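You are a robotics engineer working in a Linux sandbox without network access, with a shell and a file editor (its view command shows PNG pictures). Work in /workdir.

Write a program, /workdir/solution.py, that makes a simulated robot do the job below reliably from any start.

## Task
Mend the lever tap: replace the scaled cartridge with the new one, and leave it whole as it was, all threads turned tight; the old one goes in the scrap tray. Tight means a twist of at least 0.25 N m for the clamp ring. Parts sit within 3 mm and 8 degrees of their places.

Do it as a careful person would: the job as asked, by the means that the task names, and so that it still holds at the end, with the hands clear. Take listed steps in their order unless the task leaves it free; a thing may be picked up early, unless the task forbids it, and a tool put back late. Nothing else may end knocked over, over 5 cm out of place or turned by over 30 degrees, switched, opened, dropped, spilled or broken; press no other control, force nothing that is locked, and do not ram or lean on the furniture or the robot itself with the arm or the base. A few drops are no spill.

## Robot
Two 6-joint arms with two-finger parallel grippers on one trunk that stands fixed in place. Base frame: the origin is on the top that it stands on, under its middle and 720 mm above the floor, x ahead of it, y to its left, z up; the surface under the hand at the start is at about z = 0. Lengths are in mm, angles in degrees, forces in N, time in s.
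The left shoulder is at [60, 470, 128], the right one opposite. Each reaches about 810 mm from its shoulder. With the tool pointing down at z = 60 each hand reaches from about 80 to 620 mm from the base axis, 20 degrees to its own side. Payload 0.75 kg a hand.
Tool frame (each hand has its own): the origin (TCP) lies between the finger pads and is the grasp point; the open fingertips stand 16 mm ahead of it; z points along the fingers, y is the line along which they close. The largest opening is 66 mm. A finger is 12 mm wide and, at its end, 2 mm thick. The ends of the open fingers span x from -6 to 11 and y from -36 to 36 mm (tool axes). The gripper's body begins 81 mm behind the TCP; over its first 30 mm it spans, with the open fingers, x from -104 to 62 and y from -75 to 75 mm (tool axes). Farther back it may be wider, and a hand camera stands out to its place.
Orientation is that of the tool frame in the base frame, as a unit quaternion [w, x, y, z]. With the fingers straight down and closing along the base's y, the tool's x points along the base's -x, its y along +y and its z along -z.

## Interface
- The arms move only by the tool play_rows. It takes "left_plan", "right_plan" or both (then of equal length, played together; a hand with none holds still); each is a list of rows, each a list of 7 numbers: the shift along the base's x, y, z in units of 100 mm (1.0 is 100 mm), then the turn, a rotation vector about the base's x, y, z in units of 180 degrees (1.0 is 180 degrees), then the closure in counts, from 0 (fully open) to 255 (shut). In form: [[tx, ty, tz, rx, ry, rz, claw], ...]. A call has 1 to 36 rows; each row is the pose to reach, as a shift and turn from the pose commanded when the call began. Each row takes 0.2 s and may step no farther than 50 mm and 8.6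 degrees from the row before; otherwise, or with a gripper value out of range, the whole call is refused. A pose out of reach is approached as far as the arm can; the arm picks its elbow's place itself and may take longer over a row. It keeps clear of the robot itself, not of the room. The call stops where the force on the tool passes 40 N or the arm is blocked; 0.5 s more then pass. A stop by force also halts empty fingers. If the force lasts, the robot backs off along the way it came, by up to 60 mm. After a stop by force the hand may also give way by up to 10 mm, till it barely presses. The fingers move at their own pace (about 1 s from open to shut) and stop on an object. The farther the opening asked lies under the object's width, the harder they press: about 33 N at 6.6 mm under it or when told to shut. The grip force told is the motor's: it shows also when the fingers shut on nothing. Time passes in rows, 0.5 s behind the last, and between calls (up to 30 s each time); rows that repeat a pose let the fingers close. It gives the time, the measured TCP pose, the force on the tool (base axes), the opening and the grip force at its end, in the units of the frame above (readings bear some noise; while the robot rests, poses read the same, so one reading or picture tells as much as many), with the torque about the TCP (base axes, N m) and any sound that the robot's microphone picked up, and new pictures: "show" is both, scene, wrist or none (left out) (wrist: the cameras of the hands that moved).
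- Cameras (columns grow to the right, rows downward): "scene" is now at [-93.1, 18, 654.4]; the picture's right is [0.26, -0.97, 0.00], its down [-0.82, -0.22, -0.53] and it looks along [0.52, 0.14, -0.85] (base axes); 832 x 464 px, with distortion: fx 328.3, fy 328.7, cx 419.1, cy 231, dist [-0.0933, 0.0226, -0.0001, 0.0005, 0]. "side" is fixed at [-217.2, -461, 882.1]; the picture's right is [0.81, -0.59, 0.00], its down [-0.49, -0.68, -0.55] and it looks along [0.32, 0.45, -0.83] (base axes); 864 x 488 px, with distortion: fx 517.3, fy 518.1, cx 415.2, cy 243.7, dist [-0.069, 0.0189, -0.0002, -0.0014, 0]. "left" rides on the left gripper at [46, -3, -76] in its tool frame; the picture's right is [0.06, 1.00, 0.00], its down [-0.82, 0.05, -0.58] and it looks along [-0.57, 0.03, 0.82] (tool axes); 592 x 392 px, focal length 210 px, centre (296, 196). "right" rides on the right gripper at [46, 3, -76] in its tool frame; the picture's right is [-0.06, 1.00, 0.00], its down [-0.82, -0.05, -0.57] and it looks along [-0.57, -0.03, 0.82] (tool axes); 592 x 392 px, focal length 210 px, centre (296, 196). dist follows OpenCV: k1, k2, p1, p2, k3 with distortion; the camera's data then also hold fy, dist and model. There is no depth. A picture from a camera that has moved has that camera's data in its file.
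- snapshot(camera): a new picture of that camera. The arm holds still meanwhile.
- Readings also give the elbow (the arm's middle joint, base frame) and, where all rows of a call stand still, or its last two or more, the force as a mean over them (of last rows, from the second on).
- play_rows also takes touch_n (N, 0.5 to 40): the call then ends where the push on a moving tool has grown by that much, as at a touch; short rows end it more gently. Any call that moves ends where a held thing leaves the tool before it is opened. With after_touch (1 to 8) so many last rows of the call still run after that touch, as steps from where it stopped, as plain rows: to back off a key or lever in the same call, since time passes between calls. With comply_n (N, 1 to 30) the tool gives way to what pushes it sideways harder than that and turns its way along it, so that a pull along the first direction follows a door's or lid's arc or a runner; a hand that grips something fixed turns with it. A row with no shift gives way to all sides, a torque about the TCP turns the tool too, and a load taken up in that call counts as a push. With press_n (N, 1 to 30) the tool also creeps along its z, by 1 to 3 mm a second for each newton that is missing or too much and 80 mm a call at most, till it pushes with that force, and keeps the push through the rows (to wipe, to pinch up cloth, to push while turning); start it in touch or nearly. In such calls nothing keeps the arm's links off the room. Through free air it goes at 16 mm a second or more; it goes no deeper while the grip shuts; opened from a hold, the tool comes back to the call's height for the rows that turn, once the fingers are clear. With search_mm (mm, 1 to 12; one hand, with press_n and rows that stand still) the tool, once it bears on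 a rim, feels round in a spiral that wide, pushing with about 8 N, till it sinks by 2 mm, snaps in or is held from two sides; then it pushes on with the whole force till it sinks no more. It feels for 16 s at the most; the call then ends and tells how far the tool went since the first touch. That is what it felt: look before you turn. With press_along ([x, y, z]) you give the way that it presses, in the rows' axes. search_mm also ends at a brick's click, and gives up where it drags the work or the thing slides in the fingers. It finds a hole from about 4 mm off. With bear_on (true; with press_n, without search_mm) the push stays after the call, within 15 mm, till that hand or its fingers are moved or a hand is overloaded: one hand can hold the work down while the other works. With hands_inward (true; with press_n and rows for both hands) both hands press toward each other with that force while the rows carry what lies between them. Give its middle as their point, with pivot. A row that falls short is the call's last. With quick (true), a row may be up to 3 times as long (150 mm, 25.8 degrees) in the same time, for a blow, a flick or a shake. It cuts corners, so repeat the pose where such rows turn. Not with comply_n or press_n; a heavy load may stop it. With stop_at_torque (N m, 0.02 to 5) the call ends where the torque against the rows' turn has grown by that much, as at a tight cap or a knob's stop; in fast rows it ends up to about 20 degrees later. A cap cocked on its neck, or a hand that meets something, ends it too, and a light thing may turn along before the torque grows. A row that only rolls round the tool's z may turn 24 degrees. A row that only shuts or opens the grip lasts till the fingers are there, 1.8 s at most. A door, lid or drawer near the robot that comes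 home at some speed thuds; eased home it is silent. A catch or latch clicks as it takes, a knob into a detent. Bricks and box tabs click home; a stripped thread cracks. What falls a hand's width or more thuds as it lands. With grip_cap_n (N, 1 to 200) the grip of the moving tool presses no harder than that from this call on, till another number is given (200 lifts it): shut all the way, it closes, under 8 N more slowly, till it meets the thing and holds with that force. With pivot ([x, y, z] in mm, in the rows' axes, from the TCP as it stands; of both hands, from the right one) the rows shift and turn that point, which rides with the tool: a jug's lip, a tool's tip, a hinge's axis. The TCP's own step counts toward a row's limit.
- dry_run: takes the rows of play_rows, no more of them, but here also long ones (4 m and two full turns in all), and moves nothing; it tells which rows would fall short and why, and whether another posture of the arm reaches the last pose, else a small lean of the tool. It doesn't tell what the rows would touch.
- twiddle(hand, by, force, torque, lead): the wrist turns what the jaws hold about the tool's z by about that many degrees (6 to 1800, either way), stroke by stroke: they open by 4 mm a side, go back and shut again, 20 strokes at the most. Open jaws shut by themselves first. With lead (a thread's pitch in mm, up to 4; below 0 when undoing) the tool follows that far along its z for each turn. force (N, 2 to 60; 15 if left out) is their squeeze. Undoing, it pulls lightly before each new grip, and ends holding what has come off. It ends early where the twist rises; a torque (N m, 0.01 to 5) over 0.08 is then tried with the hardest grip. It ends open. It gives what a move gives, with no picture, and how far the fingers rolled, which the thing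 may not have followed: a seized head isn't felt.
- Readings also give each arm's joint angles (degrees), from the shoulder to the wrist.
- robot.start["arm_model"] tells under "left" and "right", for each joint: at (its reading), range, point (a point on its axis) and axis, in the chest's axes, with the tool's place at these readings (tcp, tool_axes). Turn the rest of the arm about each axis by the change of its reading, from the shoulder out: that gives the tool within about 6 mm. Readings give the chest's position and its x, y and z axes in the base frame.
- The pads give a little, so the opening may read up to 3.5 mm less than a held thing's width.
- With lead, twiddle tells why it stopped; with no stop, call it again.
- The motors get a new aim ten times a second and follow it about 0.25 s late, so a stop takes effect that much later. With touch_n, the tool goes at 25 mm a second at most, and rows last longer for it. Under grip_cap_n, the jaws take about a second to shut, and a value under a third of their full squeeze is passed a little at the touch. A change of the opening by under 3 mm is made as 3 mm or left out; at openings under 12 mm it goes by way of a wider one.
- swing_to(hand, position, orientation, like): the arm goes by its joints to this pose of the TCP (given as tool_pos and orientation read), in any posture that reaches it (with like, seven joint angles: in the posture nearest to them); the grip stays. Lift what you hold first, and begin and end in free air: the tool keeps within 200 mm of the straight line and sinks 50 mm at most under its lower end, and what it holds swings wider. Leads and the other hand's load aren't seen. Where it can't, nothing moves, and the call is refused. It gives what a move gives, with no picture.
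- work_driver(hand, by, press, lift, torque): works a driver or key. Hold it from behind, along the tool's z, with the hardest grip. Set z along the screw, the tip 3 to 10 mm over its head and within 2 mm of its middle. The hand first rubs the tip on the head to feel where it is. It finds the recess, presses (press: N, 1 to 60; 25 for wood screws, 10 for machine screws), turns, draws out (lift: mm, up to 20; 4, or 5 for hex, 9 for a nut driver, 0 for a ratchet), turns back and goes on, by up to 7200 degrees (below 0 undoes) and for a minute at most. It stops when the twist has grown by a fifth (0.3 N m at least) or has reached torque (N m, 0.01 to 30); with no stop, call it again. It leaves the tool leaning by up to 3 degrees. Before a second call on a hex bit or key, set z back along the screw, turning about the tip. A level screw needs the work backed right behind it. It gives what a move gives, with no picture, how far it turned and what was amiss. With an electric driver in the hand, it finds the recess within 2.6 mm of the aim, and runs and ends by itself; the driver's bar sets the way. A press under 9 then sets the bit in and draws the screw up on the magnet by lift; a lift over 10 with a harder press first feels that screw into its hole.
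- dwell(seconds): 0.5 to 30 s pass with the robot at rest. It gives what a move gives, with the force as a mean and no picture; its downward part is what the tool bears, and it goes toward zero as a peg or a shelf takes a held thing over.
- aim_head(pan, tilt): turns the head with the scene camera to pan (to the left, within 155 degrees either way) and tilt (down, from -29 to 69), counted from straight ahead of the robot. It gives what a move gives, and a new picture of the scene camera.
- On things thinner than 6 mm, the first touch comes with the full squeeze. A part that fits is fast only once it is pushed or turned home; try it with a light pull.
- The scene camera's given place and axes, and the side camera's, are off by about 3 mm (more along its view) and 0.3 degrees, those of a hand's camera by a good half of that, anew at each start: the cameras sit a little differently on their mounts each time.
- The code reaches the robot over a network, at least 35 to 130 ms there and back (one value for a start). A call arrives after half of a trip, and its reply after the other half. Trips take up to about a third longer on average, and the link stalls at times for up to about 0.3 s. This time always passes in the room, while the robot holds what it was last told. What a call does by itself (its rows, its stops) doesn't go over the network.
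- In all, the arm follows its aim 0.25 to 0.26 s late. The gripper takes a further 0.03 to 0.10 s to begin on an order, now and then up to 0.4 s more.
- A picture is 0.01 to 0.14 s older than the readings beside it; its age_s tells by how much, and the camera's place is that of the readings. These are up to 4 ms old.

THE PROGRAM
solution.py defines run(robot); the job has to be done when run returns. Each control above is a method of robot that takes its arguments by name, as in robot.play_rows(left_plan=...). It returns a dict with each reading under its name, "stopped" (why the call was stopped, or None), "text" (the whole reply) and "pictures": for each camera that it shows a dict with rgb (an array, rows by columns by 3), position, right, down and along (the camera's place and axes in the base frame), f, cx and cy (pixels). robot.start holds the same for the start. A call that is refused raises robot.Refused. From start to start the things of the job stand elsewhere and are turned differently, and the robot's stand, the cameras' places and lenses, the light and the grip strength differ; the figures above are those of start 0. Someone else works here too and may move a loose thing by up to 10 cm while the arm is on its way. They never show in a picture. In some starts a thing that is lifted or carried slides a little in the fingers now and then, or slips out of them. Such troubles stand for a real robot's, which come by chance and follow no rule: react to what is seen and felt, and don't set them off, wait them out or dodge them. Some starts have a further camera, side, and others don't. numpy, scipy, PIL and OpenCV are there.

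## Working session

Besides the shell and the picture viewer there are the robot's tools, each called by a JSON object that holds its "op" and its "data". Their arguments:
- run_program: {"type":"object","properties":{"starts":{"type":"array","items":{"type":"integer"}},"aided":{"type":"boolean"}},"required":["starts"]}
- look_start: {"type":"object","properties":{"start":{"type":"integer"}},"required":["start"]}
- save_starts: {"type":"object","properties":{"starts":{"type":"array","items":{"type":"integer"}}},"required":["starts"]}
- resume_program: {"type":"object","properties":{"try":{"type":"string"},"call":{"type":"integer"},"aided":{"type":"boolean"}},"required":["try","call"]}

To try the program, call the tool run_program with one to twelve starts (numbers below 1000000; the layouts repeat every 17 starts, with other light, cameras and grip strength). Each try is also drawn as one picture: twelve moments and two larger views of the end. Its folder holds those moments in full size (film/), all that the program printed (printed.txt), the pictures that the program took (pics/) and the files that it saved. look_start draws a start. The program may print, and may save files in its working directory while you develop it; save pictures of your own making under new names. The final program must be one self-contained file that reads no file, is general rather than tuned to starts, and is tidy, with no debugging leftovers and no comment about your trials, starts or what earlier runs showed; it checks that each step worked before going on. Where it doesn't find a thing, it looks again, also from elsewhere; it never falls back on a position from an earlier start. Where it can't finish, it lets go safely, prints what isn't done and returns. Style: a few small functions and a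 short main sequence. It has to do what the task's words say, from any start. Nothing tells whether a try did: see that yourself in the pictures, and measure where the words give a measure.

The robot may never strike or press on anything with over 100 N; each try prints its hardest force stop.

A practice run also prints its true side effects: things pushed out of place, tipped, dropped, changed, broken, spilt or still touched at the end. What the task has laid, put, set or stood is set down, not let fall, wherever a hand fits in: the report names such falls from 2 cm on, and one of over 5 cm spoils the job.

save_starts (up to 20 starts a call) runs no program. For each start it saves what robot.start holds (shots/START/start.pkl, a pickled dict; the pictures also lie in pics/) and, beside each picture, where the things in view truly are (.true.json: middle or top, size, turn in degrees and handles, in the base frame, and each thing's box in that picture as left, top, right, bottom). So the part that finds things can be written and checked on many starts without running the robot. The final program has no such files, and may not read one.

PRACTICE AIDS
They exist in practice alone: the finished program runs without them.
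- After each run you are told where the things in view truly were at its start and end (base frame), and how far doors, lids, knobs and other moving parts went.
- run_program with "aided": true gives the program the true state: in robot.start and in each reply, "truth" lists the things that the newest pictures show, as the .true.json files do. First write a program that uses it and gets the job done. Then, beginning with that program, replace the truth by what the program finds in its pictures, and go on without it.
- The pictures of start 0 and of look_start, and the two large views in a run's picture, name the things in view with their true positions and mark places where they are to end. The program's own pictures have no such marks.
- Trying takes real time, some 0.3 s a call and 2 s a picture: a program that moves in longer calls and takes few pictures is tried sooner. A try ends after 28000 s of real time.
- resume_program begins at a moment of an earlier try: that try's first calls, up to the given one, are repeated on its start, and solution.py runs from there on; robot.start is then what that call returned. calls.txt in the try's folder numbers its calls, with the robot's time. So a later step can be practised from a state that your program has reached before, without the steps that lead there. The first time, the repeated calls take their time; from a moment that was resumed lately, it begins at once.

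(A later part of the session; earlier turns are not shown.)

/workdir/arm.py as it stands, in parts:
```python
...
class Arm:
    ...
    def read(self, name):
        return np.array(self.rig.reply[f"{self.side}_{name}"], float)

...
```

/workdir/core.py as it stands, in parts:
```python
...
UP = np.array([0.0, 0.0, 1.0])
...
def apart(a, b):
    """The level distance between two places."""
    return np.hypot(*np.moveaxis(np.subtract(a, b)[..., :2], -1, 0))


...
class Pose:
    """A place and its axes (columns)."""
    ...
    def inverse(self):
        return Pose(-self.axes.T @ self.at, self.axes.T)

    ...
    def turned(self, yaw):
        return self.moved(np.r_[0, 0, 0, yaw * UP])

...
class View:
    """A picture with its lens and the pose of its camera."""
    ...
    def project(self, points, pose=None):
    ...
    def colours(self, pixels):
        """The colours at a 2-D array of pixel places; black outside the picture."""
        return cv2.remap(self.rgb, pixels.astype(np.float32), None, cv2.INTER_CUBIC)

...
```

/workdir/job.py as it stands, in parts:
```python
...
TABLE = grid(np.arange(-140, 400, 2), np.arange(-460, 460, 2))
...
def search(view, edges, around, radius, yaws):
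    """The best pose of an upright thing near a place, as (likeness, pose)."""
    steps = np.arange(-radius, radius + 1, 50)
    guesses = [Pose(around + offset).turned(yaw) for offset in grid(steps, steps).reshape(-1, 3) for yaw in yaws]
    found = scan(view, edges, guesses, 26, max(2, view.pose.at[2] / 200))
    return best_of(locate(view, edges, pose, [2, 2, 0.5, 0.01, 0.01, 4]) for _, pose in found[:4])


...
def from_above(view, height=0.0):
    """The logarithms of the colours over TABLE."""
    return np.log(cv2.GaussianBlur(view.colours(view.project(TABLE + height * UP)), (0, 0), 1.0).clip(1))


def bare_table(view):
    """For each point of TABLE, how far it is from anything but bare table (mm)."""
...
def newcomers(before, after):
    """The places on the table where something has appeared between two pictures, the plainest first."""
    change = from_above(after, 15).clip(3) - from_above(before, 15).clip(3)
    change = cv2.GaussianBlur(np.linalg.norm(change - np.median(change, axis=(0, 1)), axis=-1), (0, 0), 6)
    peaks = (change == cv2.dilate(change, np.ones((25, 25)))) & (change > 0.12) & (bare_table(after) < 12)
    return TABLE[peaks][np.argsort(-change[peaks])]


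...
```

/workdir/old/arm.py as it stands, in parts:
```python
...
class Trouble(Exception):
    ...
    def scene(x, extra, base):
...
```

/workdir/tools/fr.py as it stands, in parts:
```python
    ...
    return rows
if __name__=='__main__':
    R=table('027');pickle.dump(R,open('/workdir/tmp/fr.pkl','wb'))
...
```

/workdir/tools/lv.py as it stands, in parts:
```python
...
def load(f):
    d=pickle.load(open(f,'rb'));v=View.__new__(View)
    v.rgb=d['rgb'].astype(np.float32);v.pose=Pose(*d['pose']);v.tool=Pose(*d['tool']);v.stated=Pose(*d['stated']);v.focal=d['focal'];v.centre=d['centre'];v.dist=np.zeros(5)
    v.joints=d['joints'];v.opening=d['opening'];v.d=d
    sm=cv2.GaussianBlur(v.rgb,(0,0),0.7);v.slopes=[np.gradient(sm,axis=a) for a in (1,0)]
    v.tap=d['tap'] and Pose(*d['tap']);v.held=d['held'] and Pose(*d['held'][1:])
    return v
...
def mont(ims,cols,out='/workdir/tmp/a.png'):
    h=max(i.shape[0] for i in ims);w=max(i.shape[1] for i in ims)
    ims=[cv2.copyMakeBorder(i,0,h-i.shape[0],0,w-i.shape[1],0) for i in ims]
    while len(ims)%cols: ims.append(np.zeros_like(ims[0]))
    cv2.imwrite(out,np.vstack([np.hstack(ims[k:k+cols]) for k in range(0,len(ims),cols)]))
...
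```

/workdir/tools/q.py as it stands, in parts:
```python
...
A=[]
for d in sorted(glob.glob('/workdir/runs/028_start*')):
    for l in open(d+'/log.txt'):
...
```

```bash
cd /workdir && grep -h "tray\|held old\|pull old" runs/029_start*/log.txt | grep -v "==" | cut -c1-120 | head -70; echo; grep -h "tray below" runs/027_start*/log.txt
```

```text
#140 tray 0.93 [142.4 288.1 -0.5] -0.71
#159 pull old cartridge [0.5 -0.5 49.2] 22.7 [-0.2 -0.3 -5.2]
#162 tray below 0.40 [-3.7 3.5 0.3 -0.0 0.0 1.0]
#130 tray 0.93 [137.6 193.9 -0.5] -0.29
#151 pull old cartridge [1.1 -0.4 48.7] 22.5 [0.5 -4.8 -2.1]
#154 tray below 0.26 [-2.5 8.9 -0.1 0.0 0.0 -0.7]
#156 tray 0.93 [137.5 193.9 -0.5] -0.26
#158 tray below 0.24 [-2.7 9.2 -0.1 0.0 0.0 -0.9]
#160 tray 0.93 [137.5 193.9 -0.5] -0.24
#162 tray below 0.26 [-2.4 8.4 -0.1 0.0 0.0 -0.9]
#164 tray 0.93 [137.5 193.9 -0.5] -0.25
#164 TROUBLE the scrap tray is not where it was seen
#200 tray below 0.36 [-2.4 8.4 -0.1 0.0 0.0 -0.8]
#113 tray 0.91 [189.4 186.1 -0.5] 1.13
#132 pull old cartridge [0.5 1.9 44.3] 22.7 [-1.5 4.1 -4.7]
#135 tray below 0.38 [1.5 -7.3 0.1 -0.0 0.0 -0.7]
#138 tray 0.92 [140.5 292.7 -0.5] -0.97
#154 pull old cartridge [1.3 0.4 50.0] 22.6 [1.8 -0.7 -5.3]
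#156 tray below 0.38 [-2.9 7.5 -0.5 0.0 0.0 0.7]
#125 tray 0.94 [138.2 294.6 -0.4] -0.23
#141 pull old cartridge [-0.8 3.6 47.8] 22.7 [0.9 -1.1 -5.9]
#144 tray below 0.43 [1.2 -3.9 1.0 -0.0 0.0 1.4]
#117 tray 0.89 [181.5 187.4 -0.5] -1.66
#137 pull old cartridge [-0.6 2.1 41.2] 22.6 [0.7 0.5 -6.9]
#140 tray below 0.31 [6.8 -6.1 0.0 -0.0 0.0 1.6]
#142 tray 0.89 [181.4 187.4 -0.5] -1.61
#144 tray below 0.31 [6.9 -5.6 0.0 -0.0 0.0 1.6]
#146 tray 0.89 [181.5 187.5 -0.5] -1.62
#149 tray below 0.31 [6.9 -6.1 0.0 0.0 -0.0 1.6]
#151 tray 0.89 [181.5 187.3 -0.5] -1.66
#151 TROUBLE the scrap tray is not where it was seen
#186 tray below 0.34 [7.0 -6.0 0.0 -0.0 0.0 1.7]
#188 tray 0.89 [181.5 187.4 -0.5] -1.56
#191 tray below 0.35 [6.8 -5.9 0.0 -0.0 0.0 1.5]
#193 tray 0.89 [181.4 187.3 -0.5] -1.67
#195 tray below 0.33 [6.7 -5.8 0.0 -0.0 0.0 1.8]
#197 tray 0.89 [181.4 187.5 -0.5] -1.54
#197 TROUBLE the scrap tray is not where it was seen
#231 tray below 0.38 [6.7 -5.9 0.0 -0.0 0.0 1.7]
#133 tray 0.92 [145.1 236.9 -0.5] -0.70
#154 pull old cartridge [-1.0 0.4 48.1] 22.4 [0.8 -0.7 -5.3]
#157 tray below 0.41 [3.8 -0.5 0.4 -0.0 -0.0 -1.3]
#125 tray 0.89 [135.0 290.2 -0.4] 1.64
#141 pull old cartridge [-0.7 2.2 47.9] 22.7 [0.9 -0.6 -6.2]
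#143 tray below 0.40 [-3.2 -2.4 0.8 -0.0 -0.0 -0.9]
#119 tray 0.91 [184.6 241.4 -0.4] -2.31
#141 pull old cartridge [-0.5 1.1 49.0] 22.4 [0.6 1.4 -5.3]
#144 tray below 0.42 [6.1 -3.8 -0.7 0.0 0.0 0.9]
#128 tray 0.89 [185.4 238.7 -0.5] -1.12
#149 pull old cartridge [0.4 1.3 47.2] 22.5 [-0.4 -1.0 -5.8]
#152 tray below 0.41 [5.5 0.0 0.7 -0.0 -0.0 -0.4]
#111 tray 0.94 [138.8 191.7 -0.4] -0.18
#130 pull old cartridge [0.3 -0.1 45.0] 22.6 [0.9 -4.3 -4.1]
#133 tray below 0.24 [1.1 2.7 -0.0 -0.0 0.0 -0.0]
#135 tray 0.94 [138.8 191.9 -0.4] -0.21
#137 tray below 0.25 [0.8 1.9 -0.0 -0.0 0.0 -0.0]
#139 tray 0.94 [138.8 191.8 -0.4] -0.15
#141 tray below 0.24 [1.1 1.8 -0.0 -0.0 0.0 -0.1]
#143 tray 0.94 [138.8 191.8 -0.4] -0.23
#143 TROUBLE the scrap tray is not where it was seen
#176 tray below 0.32 [0.8 5.1 0.0 0.0 -0.0 -0.1]
#178 tray 0.94 [138.9 191.9 -0.4] -0.19
#180 tray below 0.30 [0.8 10.2 -0.1 0.0 0.0 -0.1]
#182 tray 0.94 [138.8 191.8 -0.4] -0.25
#184 tray below 0.29 [1.1 10.0 -0.1 0.0 -0.0 -0.1]
#186 tray 0.94 [138.8 191.9 -0.4] -0.15
#186 TROUBLE the scrap tray is not where it was seen
#221 tray below 0.31 [0.9 8.3 -0.1 0.0 0.0 -0.1]
#223 tray 0.94 [138.8 191.8 -0.4] -0.14
#225 tray below 0.30 [1.0 9.1 -0.1 0.0 0.0 -0.2]

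#135 tray below 0.26 [-2.6 -5.9 0.1 0.0 0.0 -0.3]
#139 tray below 0.39 [-4.8 -5.9 0.1 -0.0 0.0 0.0]
#147 tray below 0.37 [4.2 -7.4 0.1 -0.0 0.0 -1.6]
#138 tray below 0.43 [6.6 -2.7 1.1 -0.0 -0.0 -0.9]
#135 tray below 0.38 [-3.5 3.2 -0.6 0.0 -0.0 2.0]
#145 tray below 0.42 [6.6 -2.6 1.4 -0.0 -0.0 -3.6]
#139 tray below 0.39 [-6.9 -6.1 0.4 -0.0 0.0 0.1]
#151 tray below 0.44 [5.9 -1.1 1.2 -0.0 -0.0 -0.4]
#135 tray below 0.42 [0.6 -1.3 0.7 -0.0 0.0 1.6]
#151 tray below 0.43 [-5.4 -5.9 -0.2 0.0 0.0 1.1]
#137 tray below 0.35 [3.2 -8.5 0.1 -0.0 0.0 1.5]
#138 tray below 0.42 [6.2 0.4 -1.1 0.0 0.0 -0.7]
#142 tray below 0.44 [2.0 -5.7 1.0 -0.0 -0.0 -0.0]
```

View /workdir/runs/029_start46/film.png

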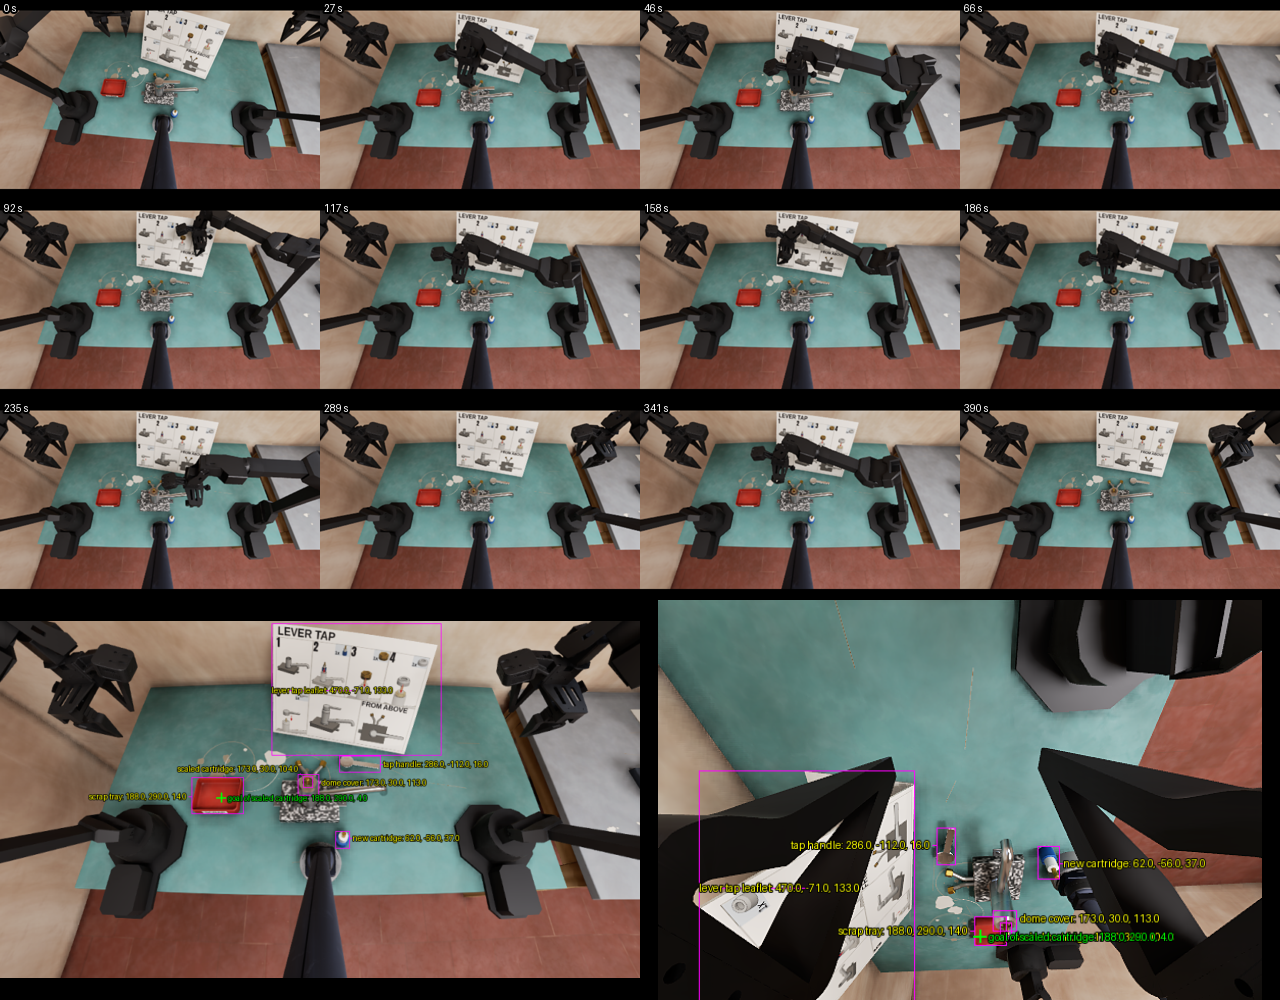

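```bash
cd /workdir && cat runs/029_start33/log.txt | cut -c1-170 | sed -n '1,28p'; echo ...; sed -n '/== press the handle on/,$p' runs/029_start33/log.txt | cut -c1-170 | head -20; for s in 42 39 25; do echo; grep -B3 -A8 "slipped" runs/029_start$s/log.txt | cut -c1-170; done
```

```text
#0 == find the tap
#3 survey 0.63 [122.9 -68.2 0.0] -0.03
#3 leaflet 0.93 [296.5 -117.6 0.3] -12.13
#3 == sight the tap with the right hand
#12 cal right [2.7 -1.3 -2.4] [0.4 0.3 -0.1 -0.6 -1.4 -2.7] [123.6 -67.7 0.0] [[0.57, 0.7], [0.51, 0.65], [0.47, 0.67], [0.54, 0.58]]
#12 == pull the handle off
#15 inspect handle 0.58 [0.7 -0.1 -1.1] 1.30 0.00
#20 grasp handle 41.40 [0.2 0.3 -0.8 -0.1 -0.0 -0.3]
#21   >> [123.8 -64.0 170.5] heard: pop
#21 pull handle [-0.6 -0.5 31.3] 41.4 [1.1 1.0 -5.6]
#23 parking handle [-0.0 -166.0 18.0] 90.00 20.78
#24   >> [-1.6 -165.7 83.0] stopped in row 14 (right hand): the held thing left the tool
#24 TROUBLE the handle slipped out of the fingers
#28 grasp plan handle 91.61 0.00 19.95
#31 sight handle 0.42 [-24.8 -94.6 -0.2] -127.81
#33 newcomers [-32.0 -72.0 0.0] [166.0 -82.0 0.0] [178.0 -130.0 0.0]
#38 sight handle 0.58 [-38.3 -84.7 0.6] -126.24
#40 grasp plan handle -56.24 20.00 -20.11
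#43 close handle 0.60 [-0.6 3.7 7.7 0.0 0.0 -8.1]
#43 == pull the dome cover off
#47 inspect dome cover 0.70 [0.1 0.3 -1.5] -0.02 0.00
#52 grasp dome cover 47.70 [0.2 0.9 0.5 0.1 -0.0 0.3]
#53   >> [123.8 -63.8 174.1] heard: pop
#53 pull dome cover [-0.7 -1.2 53.7] 47.7 [0.5 0.4 -4.8]
#55 parking dome cover [-0.0 -166.0 18.5] 90.00 20.78
#58 down dome cover [-0.0 -0.3 -1.0 -0.3 -0.1 0.1]
#61 sight dome cover 0.72 [0.2 -171.7 -1.4] 0.07
#61 == unscrew the clamp ring
...
#375 == press the handle on
#376 grasp plan handle -64.34 20.00 -17.07
#379 sight handle 0.70 [-39.2 -81.3 9.8] -136.60
#380 grasp plan handle -66.60 20.00 -14.82
#383 close handle 0.70 [0.1 0.5 -0.5 -0.0 -0.0 -1.5]
#386 grasp handle 39.30 [0.0 0.4 0.1 -0.1 0.2 -0.2]
#387 TROUBLE there is no room on the table for the handle
#395   >> [-50.3 -99.9 158.1] right hand out of reach, approached as far as the arm can: row 2 (row 2: joint 6 at its end (1 is at the shoulder); short by 21.0 mm and 1.0
#398 newcomers [-46.0 -78.0 0.0] [174.0 -260.0 0.0] [198.0 -74.0 0.0] [178.0 -130.0 0.0]
#402 sight handle 0.62 [-49.7 -87.9 0.2] -132.81
#406 grasp plan handle -62.81 20.00 -12.07
#408 close handle 0.66 [-1.0 3.4 7.4 0.0 0.0 -9.4]
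#411   >> [-46.5 -91.6 55.7] right hand out of reach, approached as far as the arm can: row 2 (row 2: joint 6 at its end (1 is at the shoulder); short by 3.0 mm and 1.0 d
#411 TROUBLE the right hand did not get to [-48. -91.  56.]
#415   >> [-44.6 -91.8 159.7] right hand out of reach, approached as far as the arm can: row 2 (row 2: joint 6 at its end (1 is at the shoulder); short by 35.0 mm and 2.0
#418 newcomers [-46.0 -78.0 0.0] [174.0 -260.0 0.0] [198.0 -76.0 0.0] [178.0 -130.0 0.0]
#422 sight handle 0.60 [-50.3 -88.0 0.7] -132.26
#423 grasp plan handle -62.26 0.00 -8.73
#426 close handle 0.45 [-1.9 3.1 1.9 0.0 -0.0 -7.2]
#429 sight handle 0.42 [115.2 -237.8 0.0] -179.73

#20 pull handle [0.2 0.7 22.9] 41.4 [-0.5 -3.1 -6.3]
#22 parking handle [-50.0 -146.0 18.0] 90.00 18.95
#23   >> [-50.0 -145.1 88.6] heard: thud | stopped in row 21 (right hand): the held thing left the tool
#23 TROUBLE the handle slipped out of the fingers
#27 grasp plan handle 90.67 0.00 19.98
#30 sight handle 0.62 [-53.0 -166.7 0.3] -7.75
#31 grasp plan handle 82.25 0.00 19.77
#34 close handle 0.65 [0.3 0.6 -2.5 -0.0 -0.0 0.6]
#34 == pull the dome cover off
#38 inspect dome cover 0.69 [0.2 -0.2 -1.2] 0.32 0.00
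#43 grasp dome cover 47.70 [0.5 0.4 1.2 -0.0 -0.2 0.0]
#44   >> [125.2 36.4 179.6] heard: pop

#188 close clamp ring 0.93 [1.2 0.1 -0.4 -0.0 0.0 0.1]
#193 grasp clamp ring 35.30 [2.1 0.9 1.5 0.2 -0.5 -0.0]
#195   >> [146.7 -305.8 145.7] stopped in row 5 (right hand): the held thing left the tool
#195 TROUBLE the clamp ring slipped out of the fingers
#200 grasp plan clamp ring 90.35 0.00 8.79
#203 sight clamp ring 0.93 [151.1 -309.4 -0.1] 93.89
#204 grasp plan clamp ring 93.89 0.00 8.61
#206 close clamp ring 0.92 [0.4 0.2 -1.0 -0.0 0.0 0.4]
#210 grasp clamp ring 35.30 [-1.1 -0.6 -0.8 -0.2 0.1 0.0]
#213 held clamp ring 0.76 [-0.5 -0.1 24.6] [-0.5 -0.1 -1.2 -0.0 0.5 0.0]
#223 entry clamp ring [-0.9 0.3 0.1 0.1 -0.1 0.3]
#224 sink 16.68 16.13 [0.5 -0.1 141.8] [-1.3 0.4 2.0]

#221 close clamp ring 0.93 [0.5 -0.8 -1.0 -0.0 -0.0 -0.3]
#227 grasp clamp ring 35.30 [0.4 2.1 1.1 0.7 -0.1 0.1]
#228   >> [180.5 -287.2 37.6] stopped in row 4 (right hand): the held thing left the tool
#228 TROUBLE the clamp ring slipped out of the fingers
#233 grasp plan clamp ring 89.71 0.00 19.99
#236 sight clamp ring 0.96 [179.0 -287.9 3.5] 89.53
#237 grasp plan clamp ring 89.53 0.00 19.99
#241 close clamp ring 0.92 [0.2 -0.8 -0.1 -0.0 -0.0 -0.1]
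#245 grasp clamp ring 35.30 [0.7 -0.3 1.1 0.0 -0.3 -0.2]
#248 held clamp ring 0.68 [0.1 0.5 27.1] [0.1 0.5 1.3 0.1 -0.3 -0.1]
#256 entry clamp ring [-0.2 0.1 0.7 0.2 -0.0 -0.0]
#257 sink 19.52 16.73 [0.5 1.3 147.1] [-0.4 -1.4 1.0]
```

View /workdir/runs/029_start33/film.png

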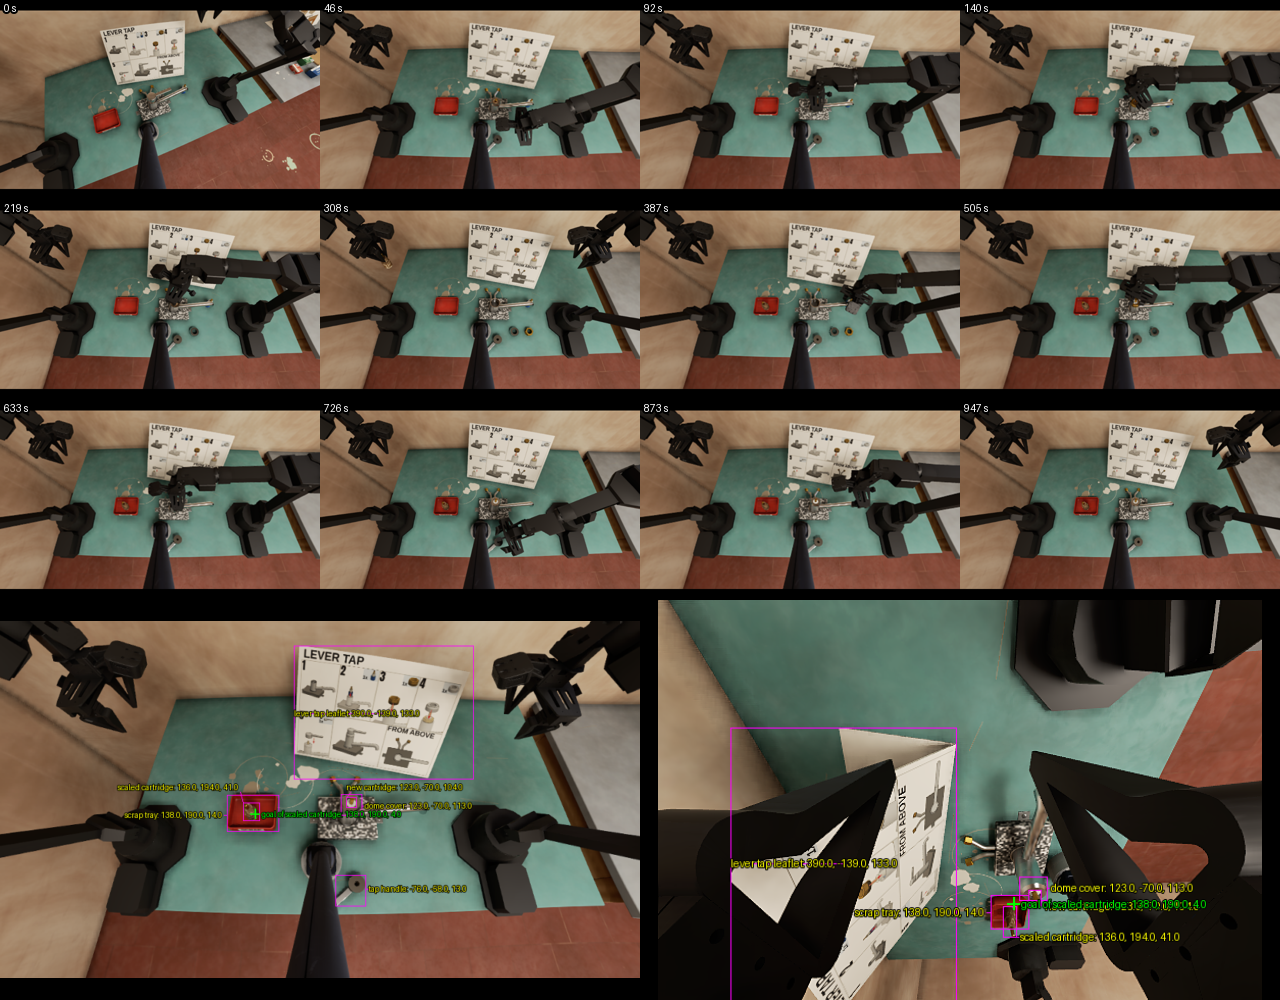

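```bash
cd /workdir && grep -h "DROP" runs/028_start*/log.txt | cut -c1-230 | sort -k3,5; ls runs | tr '\n' ' '; grep -l "slipped" runs/*/log.txt
```

```text
#118 DROP clamp ring clean [-40.0 -240.0 25.5] ([-43.0, -233.0, 10.0], {'size': [38.0, 42.0, 20.0], 'yaw': 60.0, 'tilt': 0, 'foot_top_z': [0.0, 20.0]})
#126 DROP clamp ring clean [300.0 -220.0 26.4] ([299.0, -195.0, 10.0], {'size': [38.0, 42.0, 20.0], 'yaw': 62.0, 'tilt': 0, 'foot_top_z': [0.0, 20.0]})
#128 DROP clamp ring clean [230.0 -230.0 28.0] ([226.0, -216.0, 10.0], {'size': [38.0, 42.0, 20.0], 'yaw': 62.0, 'tilt': 0, 'foot_top_z': [0.0, 20.0]})
#131 DROP clamp ring clean [50.0 -250.0 26.6] ([48.0, -286.0, 10.0], {'size': [38.0, 42.0, 20.0], 'yaw': -179.0, 'tilt': 0, 'foot_top_z': [0.0, 20.0]})
#134 DROP clamp ring clean [10.0 -150.0 25.1] []
#134 DROP clamp ring clean [210.0 -250.0 26.4] ([214.0, -246.0, 10.0], {'size': [38.0, 42.0, 20.0], 'yaw': 65.0, 'tilt': 0, 'foot_top_z': [0.0, 20.0]})
#121 DROP clamp ring tumbled [50.0 -250.0 28.2] ([33.0, -170.0, 20.0], {'size': [38.0, 42.0, 20.0], 'yaw': 105.0, 'tilt': 43, 'foot_top_z': [-4.0, 44.0]})
#125 DROP clamp ring tumbled [-40.0 -150.0 27.1] []
#132 DROP clamp ring tumbled [10.0 -270.0 25.5] ([-20.0, -186.0, 19.0], {'size': [38.0, 42.0, 20.0], 'yaw': -127.0, 'tilt': 96, 'foot_top_z': [-10.0, 47.0]})
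#133 DROP clamp ring tumbled [-50.0 -150.0 28.1] ([-53.0, -116.0, 10.0], {'size': [38.0, 42.0, 20.0], 'yaw': 55.0, 'tilt': 0, 'foot_top_z': [0.0, 20.0]})
#142 DROP clamp ring tumbled [40.0 -270.0 25.8] ([21.0, -245.0, 10.0], {'size': [38.0, 42.0, 20.0], 'yaw': -177.0, 'tilt': 0, 'foot_top_z': [0.0, 20.0]})
#44 DROP dome cover clean [240.0 -246.0 18.5] ([211.0, -225.0, 10.0], {'size': [48.0, 49.0, 19.0], 'yaw': -91.0, 'tilt': 180, 'foot_top_z': [0.0, 19.0]})
#45 DROP dome cover clean [50.0 -196.0 18.5] ([52.0, -179.0, 10.0], {'size': [48.0, 49.0, 19.0], 'yaw': -90.0, 'tilt': 0, 'foot_top_z': [0.0, 19.0]})
#49 DROP dome cover clean [230.0 -216.0 18.5] []
#49 DROP dome cover clean [50.0 -196.0 18.5] ([55.0, -171.0, 10.0], {'size': [48.0, 49.0, 19.0], 'yaw': -168.0, 'tilt': 180, 'foot_top_z': [0.0, 19.0]})
#45 DROP dome cover tumbled [-10.0 -176.0 18.5] ([-35.0, -245.0, 10.0], {'size': [48.0, 49.0, 19.0], 'yaw': 68.0, 'tilt': 180, 'foot_top_z': [0.0, 19.0]})
#49 DROP dome cover tumbled [30.0 -246.0 18.5] ([30.0, -211.0, 10.0], {'size': [48.0, 49.0, 19.0], 'yaw': -89.0, 'tilt': 0, 'foot_top_z': [0.0, 19.0]})
#49 DROP dome cover tumbled [310.0 -196.0 18.5] ([308.0, -145.0, 10.0], {'size': [48.0, 49.0, 19.0], 'yaw': -91.0, 'tilt': 0, 'foot_top_z': [0.0, 19.0]})
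#51 DROP dome cover tumbled [0.0 -146.0 18.5] ([-13.0, -71.0, 25.0], {'size': [48.0, 49.0, 19.0], 'yaw': 179.0, 'tilt': 90, 'foot_top_z': [-8.0, 57.0]})
#51 DROP dome cover tumbled [230.0 -226.0 18.5] ([233.0, -76.0, 10.0], {'size': [48.0, 49.0, 19.0], 'yaw': 82.0, 'tilt': 180, 'foot_top_z': [0.0, 19.0]})
#53 DROP dome cover tumbled [210.0 -316.0 18.5] ([212.0, -247.0, 25.0], {'size': [48.0, 49.0, 19.0], 'yaw': 91.0, 'tilt': 102, 'foot_top_z': [-5.0, 55.0]})
#53 DROP dome cover tumbled [90.0 -266.0 18.5] ([89.0, -318.0, 10.0], {'size': [48.0, 49.0, 19.0], 'yaw': 83.0, 'tilt': 180, 'foot_top_z': [0.0, 19.0]})
#57 DROP dome cover tumbled [30.0 -196.0 18.5] []
#25 DROP handle clean [-0.0 -146.0 18.0] ([4.0, -94.0, 36.0], {'size': [116.0, 42.0, 32.0], 'yaw': 91.0, 'tilt': 149, 'foot_top_z': [-8.0, 81.0]})
#28 DROP handle clean [-10.0 -176.0 18.0] ([-1065.0, -304.0, -707.0], {'size': [116.0, 42.0, 32.0], 'yaw': -129.0, 'tilt': 177, 'foot_top_z': [-726.0, -688.0]})
#27 DROP handle clean [10.0 -206.0 18.0] ([-14.0, -95.0, 13.0], {'size': [116.0, 42.0, 32.0], 'yaw': 117.0, 'tilt': 177, 'foot_top_z': [-6.0, 32.0]})
#25 DROP handle clean [50.0 -146.0 18.0] ([55.0, -36.0, 13.0], {'size': [116.0, 42.0, 32.0], 'yaw': 77.0, 'tilt': 177, 'foot_top_z': [-6.0, 32.0]})
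#31 DROP handle clean [60.0 -136.0 18.0] ([63.0, -46.0, 13.0], {'size': [116.0, 42.0, 32.0], 'yaw': 78.0, 'tilt': 177, 'foot_top_z': [-6.0, 32.0]})
#30 DROP handle tumbled [-0.0 -146.0 18.0] ([45.0, -169.0, 13.0], {'size': [116.0, 42.0, 32.0], 'yaw': -134.0, 'tilt': 177, 'foot_top_z': [-6.0, 32.0]})
#29 DROP handle tumbled [-30.0 -156.0 18.0] ([-271.0, -298.0, -704.0], {'size': [116.0, 42.0, 32.0], 'yaw': 35.0, 'tilt': 0, 'foot_top_z': [-720.0, -688.0]})
#28 DROP handle tumbled [-50.0 -146.0 18.0] ([-82.0, -188.0, 16.0], {'size': [116.0, 42.0, 32.0], 'yaw': -109.0, 'tilt': 0, 'foot_top_z': [0.0, 32.0]})
#29 DROP handle tumbled [0.0 -146.0 18.0] ([-42.0, -139.0, 16.0], {'size': [116.0, 42.0, 32.0], 'yaw': -108.0, 'tilt': 0, 'foot_top_z': [0.0, 32.0]})
#31 DROP handle tumbled [280.0 -436.0 18.0] ([284.0, -211.0, 16.0], {'size': [116.0, 42.0, 32.0], 'yaw': 92.0, 'tilt': 90, 'foot_top_z': [-13.0, 44.0]})
#27 DROP handle tumbled [30.0 -156.0 18.0] ([36.0, -204.0, 16.0], {'size': [116.0, 42.0, 32.0], 'yaw': -87.0, 'tilt': 0, 'foot_top_z': [0.0, 32.0]})
#28 DROP handle tumbled [50.0 -146.0 18.0] ([93.0, -49.0, 25.0], {'size': [116.0, 42.0, 32.0], 'yaw': 51.0, 'tilt': 90, 'foot_top_z': [-2.0, 53.0]})
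#151 DROP new cartridge clean [90.0 -206.0 55.0] ([102.0, -169.0, 37.0], {'size': [35.0, 35.0, 74.0], 'yaw': 91.0, 'tilt': 0, 'foot_top_z': [0.0, 74.0]})
#156 DROP new cartridge clean [-40.0 -186.0 55.0] []
#156 DROP new cartridge clean [140.0 -256.0 55.0] ([153.0, -231.0, 37.0], {'size': [35.0, 35.0, 74.0], 'yaw': 74.0, 'tilt': 0, 'foot_top_z': [0.0, 74.0]})
#160 DROP new cartridge clean [130.0 -256.0 55.0] []
#160 DROP new cartridge clean [20.0 -156.0 55.0] ([84.0, -122.0, 18.0], {'size': [35.0, 35.0, 74.0], 'yaw': -70.0, 'tilt': 90, 'foot_top_z': [-7.0, 42.0]})
#167 DROP new cartridge clean [280.0 -296.0 55.0] ([310.0, -211.0, 18.0], {'size': [35.0, 35.0, 74.0], 'yaw': -28.0, 'tilt': 90, 'foot_top_z': [-7.0, 42.0]})
#144 DROP new cartridge tumbled [270.0 -266.0 55.0] ([267.0, -280.0, 18.0], {'size': [35.0, 35.0, 74.0], 'yaw': 179.0, 'tilt': 90, 'foot_top_z': [-5.0, 40.0]})
#148 DROP new cartridge tumbled [140.0 -256.0 55.0] ([102.0, -354.0, 17.0], {'size': [35.0, 35.0, 74.0], 'yaw': -111.0, 'tilt': 90, 'foot_top_z': [-3.0, 38.0]})
#152 DROP new cartridge tumbled [20.0 -186.0 55.0] []
#153 DROP new cartridge tumbled [70.0 -136.0 55.0] ([66.0, -154.0, 18.0], {'size': [35.0, 35.0, 74.0], 'yaw': -178.0, 'tilt': 90, 'foot_top_z': [-4.0, 39.0]})
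#158 DROP new cartridge tumbled [130.0 -246.0 55.0] ([129.0, -269.0, 18.0], {'size': [35.0, 35.0, 74.0], 'yaw': -178.0, 'tilt': 90, 'foot_top_z': [-7.0, 42.0]})
002_start2 003_start2 004_start2 005_start2 006_start2 007_start3 008_start3 008_start6 009_start3 010_start3 011_start3 012_start6 013_start6 014_start6 015_start6 016_start6 017_start6 018_start6 019_start6 020_start6 021_start6 022_start0 023_start0 024_start1 024_start10 024_start12 024_start4 025_start4 026_start18 026_start19 026_start20 026_start21 026_start22 026_start23 026_start24 026_start25 026_start26 026_start27 026_start28 026_start29 027_start30 027_start31 027_start32 027_start33 027_start34 027_start35 027_start36 027_start37 027_start38 027_start39 027_start40 027_start41 028_start0 028_start18 028_start19 028_start24 028_start25 028_start26 028_start28 028_start3 028_start30 028_start31 028_start4 028_start6 029_start25 029_start33 029_start39 029_start42 029_start43 029_start44 029_start45 029_start46 029_start47 029_start48 029_start49 029_start50 runs/027_start33/log.txt
runs/028_start25/log.txt
runs/029_start25/log.txt
runs/029_start33/log.txt
runs/029_start39/log.txt
runs/029_start42/log.txt
runs/029_start46/log.txt
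```

```bash
cd /workdir && ls runs/029_start46/pics | grep scene | grep png | head; python3 - <<'EOF'
import cv2,glob,numpy as np,pickle
fs=sorted(glob.glob('/workdir/runs/029_start46/pics/*scene.png'))
ims=[cv2.imread(f)[60:330,250:680] for f in fs[1:5]]
cv2.imwrite('/workdir/tmp/a.png',cv2.resize(np.vstack([np.hstack(ims[:2]),np.hstack(ims[2:4])]),None,fx=1.5,fy=1.5))
s=pickle.load(open(glob.glob('/workdir/shots/*/start.pkl')[0],'rb'))
for k in ('at','range','axis','point'): print(k,s['arm_model']['right'][k])
EOF
```

```text
000_scene.png
004_scene.png
029_scene.png
032_scene.png
043_scene.png
111_scene.png
120_scene.png
181_scene.png
191_scene.png
243_scene.png
at [50.04, 8.2, 0.0, 64.94, 0.12, 108.03, 49.76]
range [[-175.0, 175.0], [-104.0, 70.0], [0.0, 0.0], [2.0, 178.0], [-175.0, 175.0], [-105.0, 126.0], [-175.0, 175.0]]
axis [[0.0, 0.0, 1.0], [-0.7665, 0.6423, 0.0], [0.0, 0.0, 0.0], [-0.7665, 0.6423, 0.0], [0.6147, 0.7335, 0.2901], [-0.7668, 0.6418, 0.0019], [-0.0146, -0.0144, -0.9998]]
point [[60.0, -470.0, -48.0], [60.0, -470.0, 0.0], [60.0, -470.0, 0.0], [125.3, -392.0, 288.5], [248.3, -245.3, 346.5], [309.7, -172.0, 375.5], [308.2, -173.5, 270.8]]
```

View /workdir/tmp/a.png

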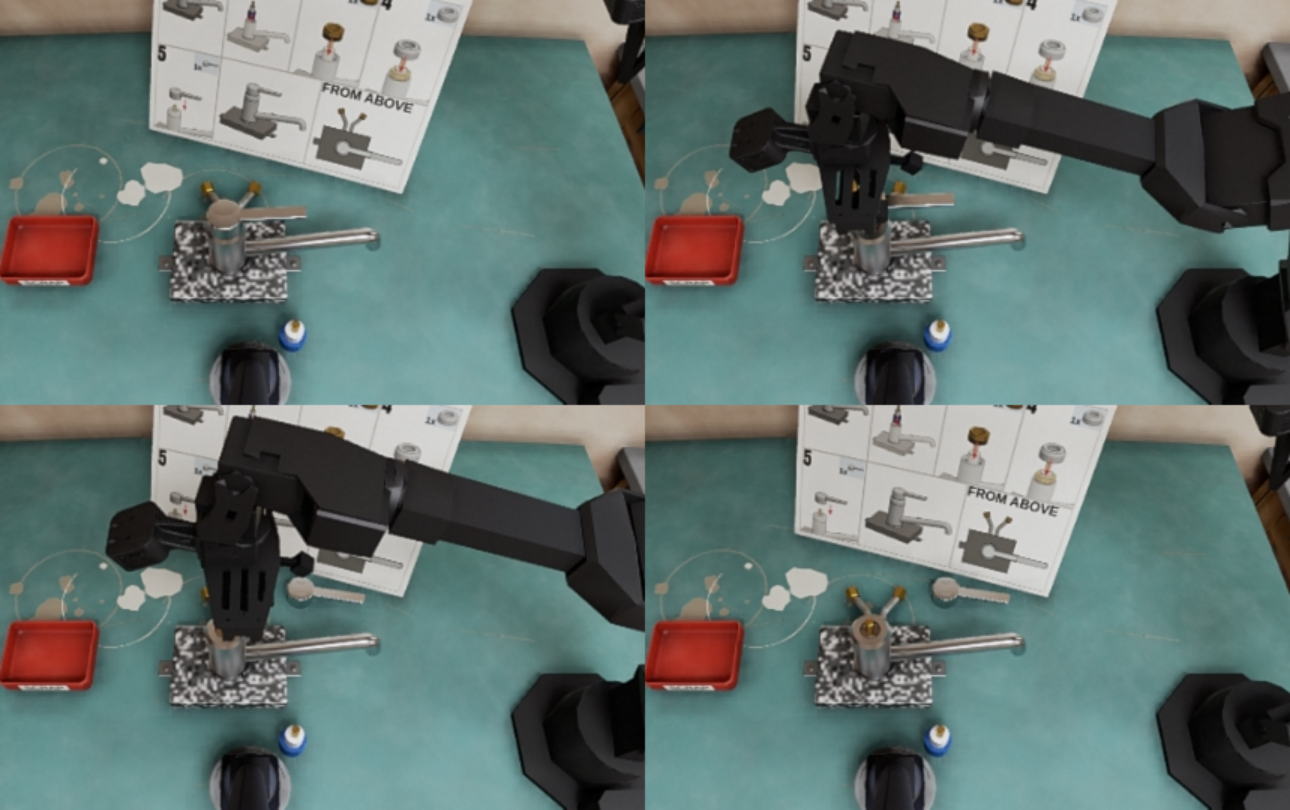

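```bash
cd /workdir && cat > tools/t_new.py <<'EOF'
from lv import *
import glob,json,re,ast,os
def sview(f):
    d=json.load(open(f[:-4]+'.json'));d['rgb']=cv2.imread(f)[...,::-1];return View(d)
def cases():
    for d in sorted(glob.glob('/workdir/runs/028_start*')):
        fs=sorted(glob.glob(d+'/pics/*scene.png'))[1:]
        L=open(d+'/log.txt').read()
        drops=[(m[0],np.array(ast.literal_eval(m[1]))) for m in re.findall(r'DROP (\w+(?: \w+)?) (?:clean|tumbled) \[.*?\] \((\[.*?\])',L)]
        lf=re.search(r'leaflet \S+ \[(.*?)\] (\S+)',L);tp=re.search(r'survey \S+ \[(.*?)\] (\S+)',L)
        P=lambda m:Pose([float(x) for x in m[1].split()]).turned(float(m[2]))
        yield d,fs[0],fs[-1],drops,P(lf),P(tp)
    for s,k,dr in ((46,4,[('handle',np.array([286,-112,16.]))]),(33,3,[('handle',np.array([-66,-55,13.]))])):
        d=f'/workdir/runs/029_start{s}';fs=sorted(glob.glob(d+'/pics/*scene.png'));L=open(d+'/log.txt').read()
        lf=re.search(r'leaflet \S+ \[(.*?)\] (\S+)',L);tp=re.search(r'survey \S+ \[(.*?)\] (\S+)',L)
        yield d,fs[1],fs[4],dr,P(lf),P(tp)
def newcomers2(before, after, leaflet):
    change = from_above(after, 15).clip(3) - from_above(before, 15).clip(3)
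    change = np.linalg.norm(change - np.median(change, axis=(0, 1)), axis=-1).clip(0, 0.6)
    change *= np.where(bare_table(before) > 0, 1, 0.4) * (bare_table(after) < 6) * ((leaflet.inverse() @ TABLE)[..., 0] < -5)
    change = cv2.GaussianBlur(change, (0, 0), 6)
    peaks = (change == cv2.dilate(change, np.ones((35, 35)))) & (change > 0.08)
    return TABLE[peaks][np.argsort(-change[peaks])],change
if __name__=='__main__':
    ims=[]
    for d,a,b,drops,lf,tp in cases():
        A,B=sview(a),sview(b);n1=newcomers(A,B);n2,ch=newcomers2(A,B,lf)
        r=lambda n,at:(int(apart(n,at).argmin()),int(apart(n,at).min()))
        print(d[-8:],len(n1),len(n2),[(nm,r(n1,at),r(n2,at),round(float(ch[tuple(((n2[r(n2,at)[0]][:2]-TABLE[0,0,:2])/2).astype(int))]),2)) for nm,at in drops if at[2]>0])
        im=B.colours(B.project(TABLE+15*UP)).clip(0,255).astype('uint8')[...,::-1].copy()
        for k,p in enumerate(n2): cv2.putText(im,str(k),(int((p[1]+460)/2),int((p[0]+140)/2)),0,.5,(0,255,255),1)
        ims.append(im)
    mont(ims,3)
EOF
cd tools && python3 t_new.py
```

```text
8_start0 6 5 [('handle', (1, 16), (2, 19), 0.49), ('dome cover', (3, 4), (1, 7), 0.49), ('clamp ring', (0, 5), (0, 5), 0.51), ('new cartridge', (2, 41), (3, 20), 0.46)]
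_start18 3 4 [('dome cover', (0, 61), (2, 5), 0.47)]
_start19 5 4 [('handle', (2, 37), (1, 42), 0.53), ('dome cover', (1, 2), (2, 3), 0.53), ('clamp ring', (0, 2), (0, 0), 0.54)]
_start24 4 4 [('handle', (1, 26), (0, 34), 0.56), ('clamp ring', (0, 7), (1, 9), 0.52), ('new cartridge', (3, 18), (2, 16), 0.47)]
_start25 4 4 [('dome cover', (3, 15), (2, 7), 0.39), ('new cartridge', (2, 18), (1, 17), 0.51)]
_start26 6 4 [('handle', (4, 17), (2, 33), 0.49)]
_start28 5 5 [('handle', (1, 25), (1, 29), 0.51), ('dome cover', (2, 58), (3, 64), 0.41), ('clamp ring', (0, 1), (0, 3), 0.54)]
8_start3 4 5 [('handle', (2, 24), (0, 30), 0.57), ('dome cover', (0, 17), (1, 13), 0.57), ('clamp ring', (0, 20), (1, 15), 0.57), ('new cartridge', (1, 20), (2, 12), 0.54)]
_start30 5 5 [('handle', (4, 51), (1, 35), 0.52), ('dome cover', (1, 7), (2, 7), 0.52), ('clamp ring', (0, 2), (0, 2), 0.54), ('new cartridge', (2, 9), (3, 10), 0.48)]
_start31 4 3 [('handle', (3, 12), (1, 43), 0.54), ('dome cover', (0, 44), (0, 45), 0.55), ('clamp ring', (0, 7), (0, 5), 0.55), ('new cartridge', (1, 24), (1, 15), 0.54)]
8_start4 5 6 [('handle', (4, 13), (1, 17), 0.45), ('dome cover', (3, 8), (2, 7), 0.44), ('clamp ring', (0, 4), (0, 4), 0.52), ('new cartridge', (1, 16), (3, 1), 0.43)]
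8_start6 5 4 [('handle', (4, 16), (2, 27), 0.28), ('dome cover', (2, 25), (1, 81), 0.49), ('clamp ring', (0, 10), (0, 8), 0.5), ('new cartridge', (1, 33), (1, 18), 0.49)]
_start46 4 2 [('handle', (2, 92), (0, 43), 0.47)]
_start33 3 2 [('handle', (0, 38), (0, 36), 0.56)]
```

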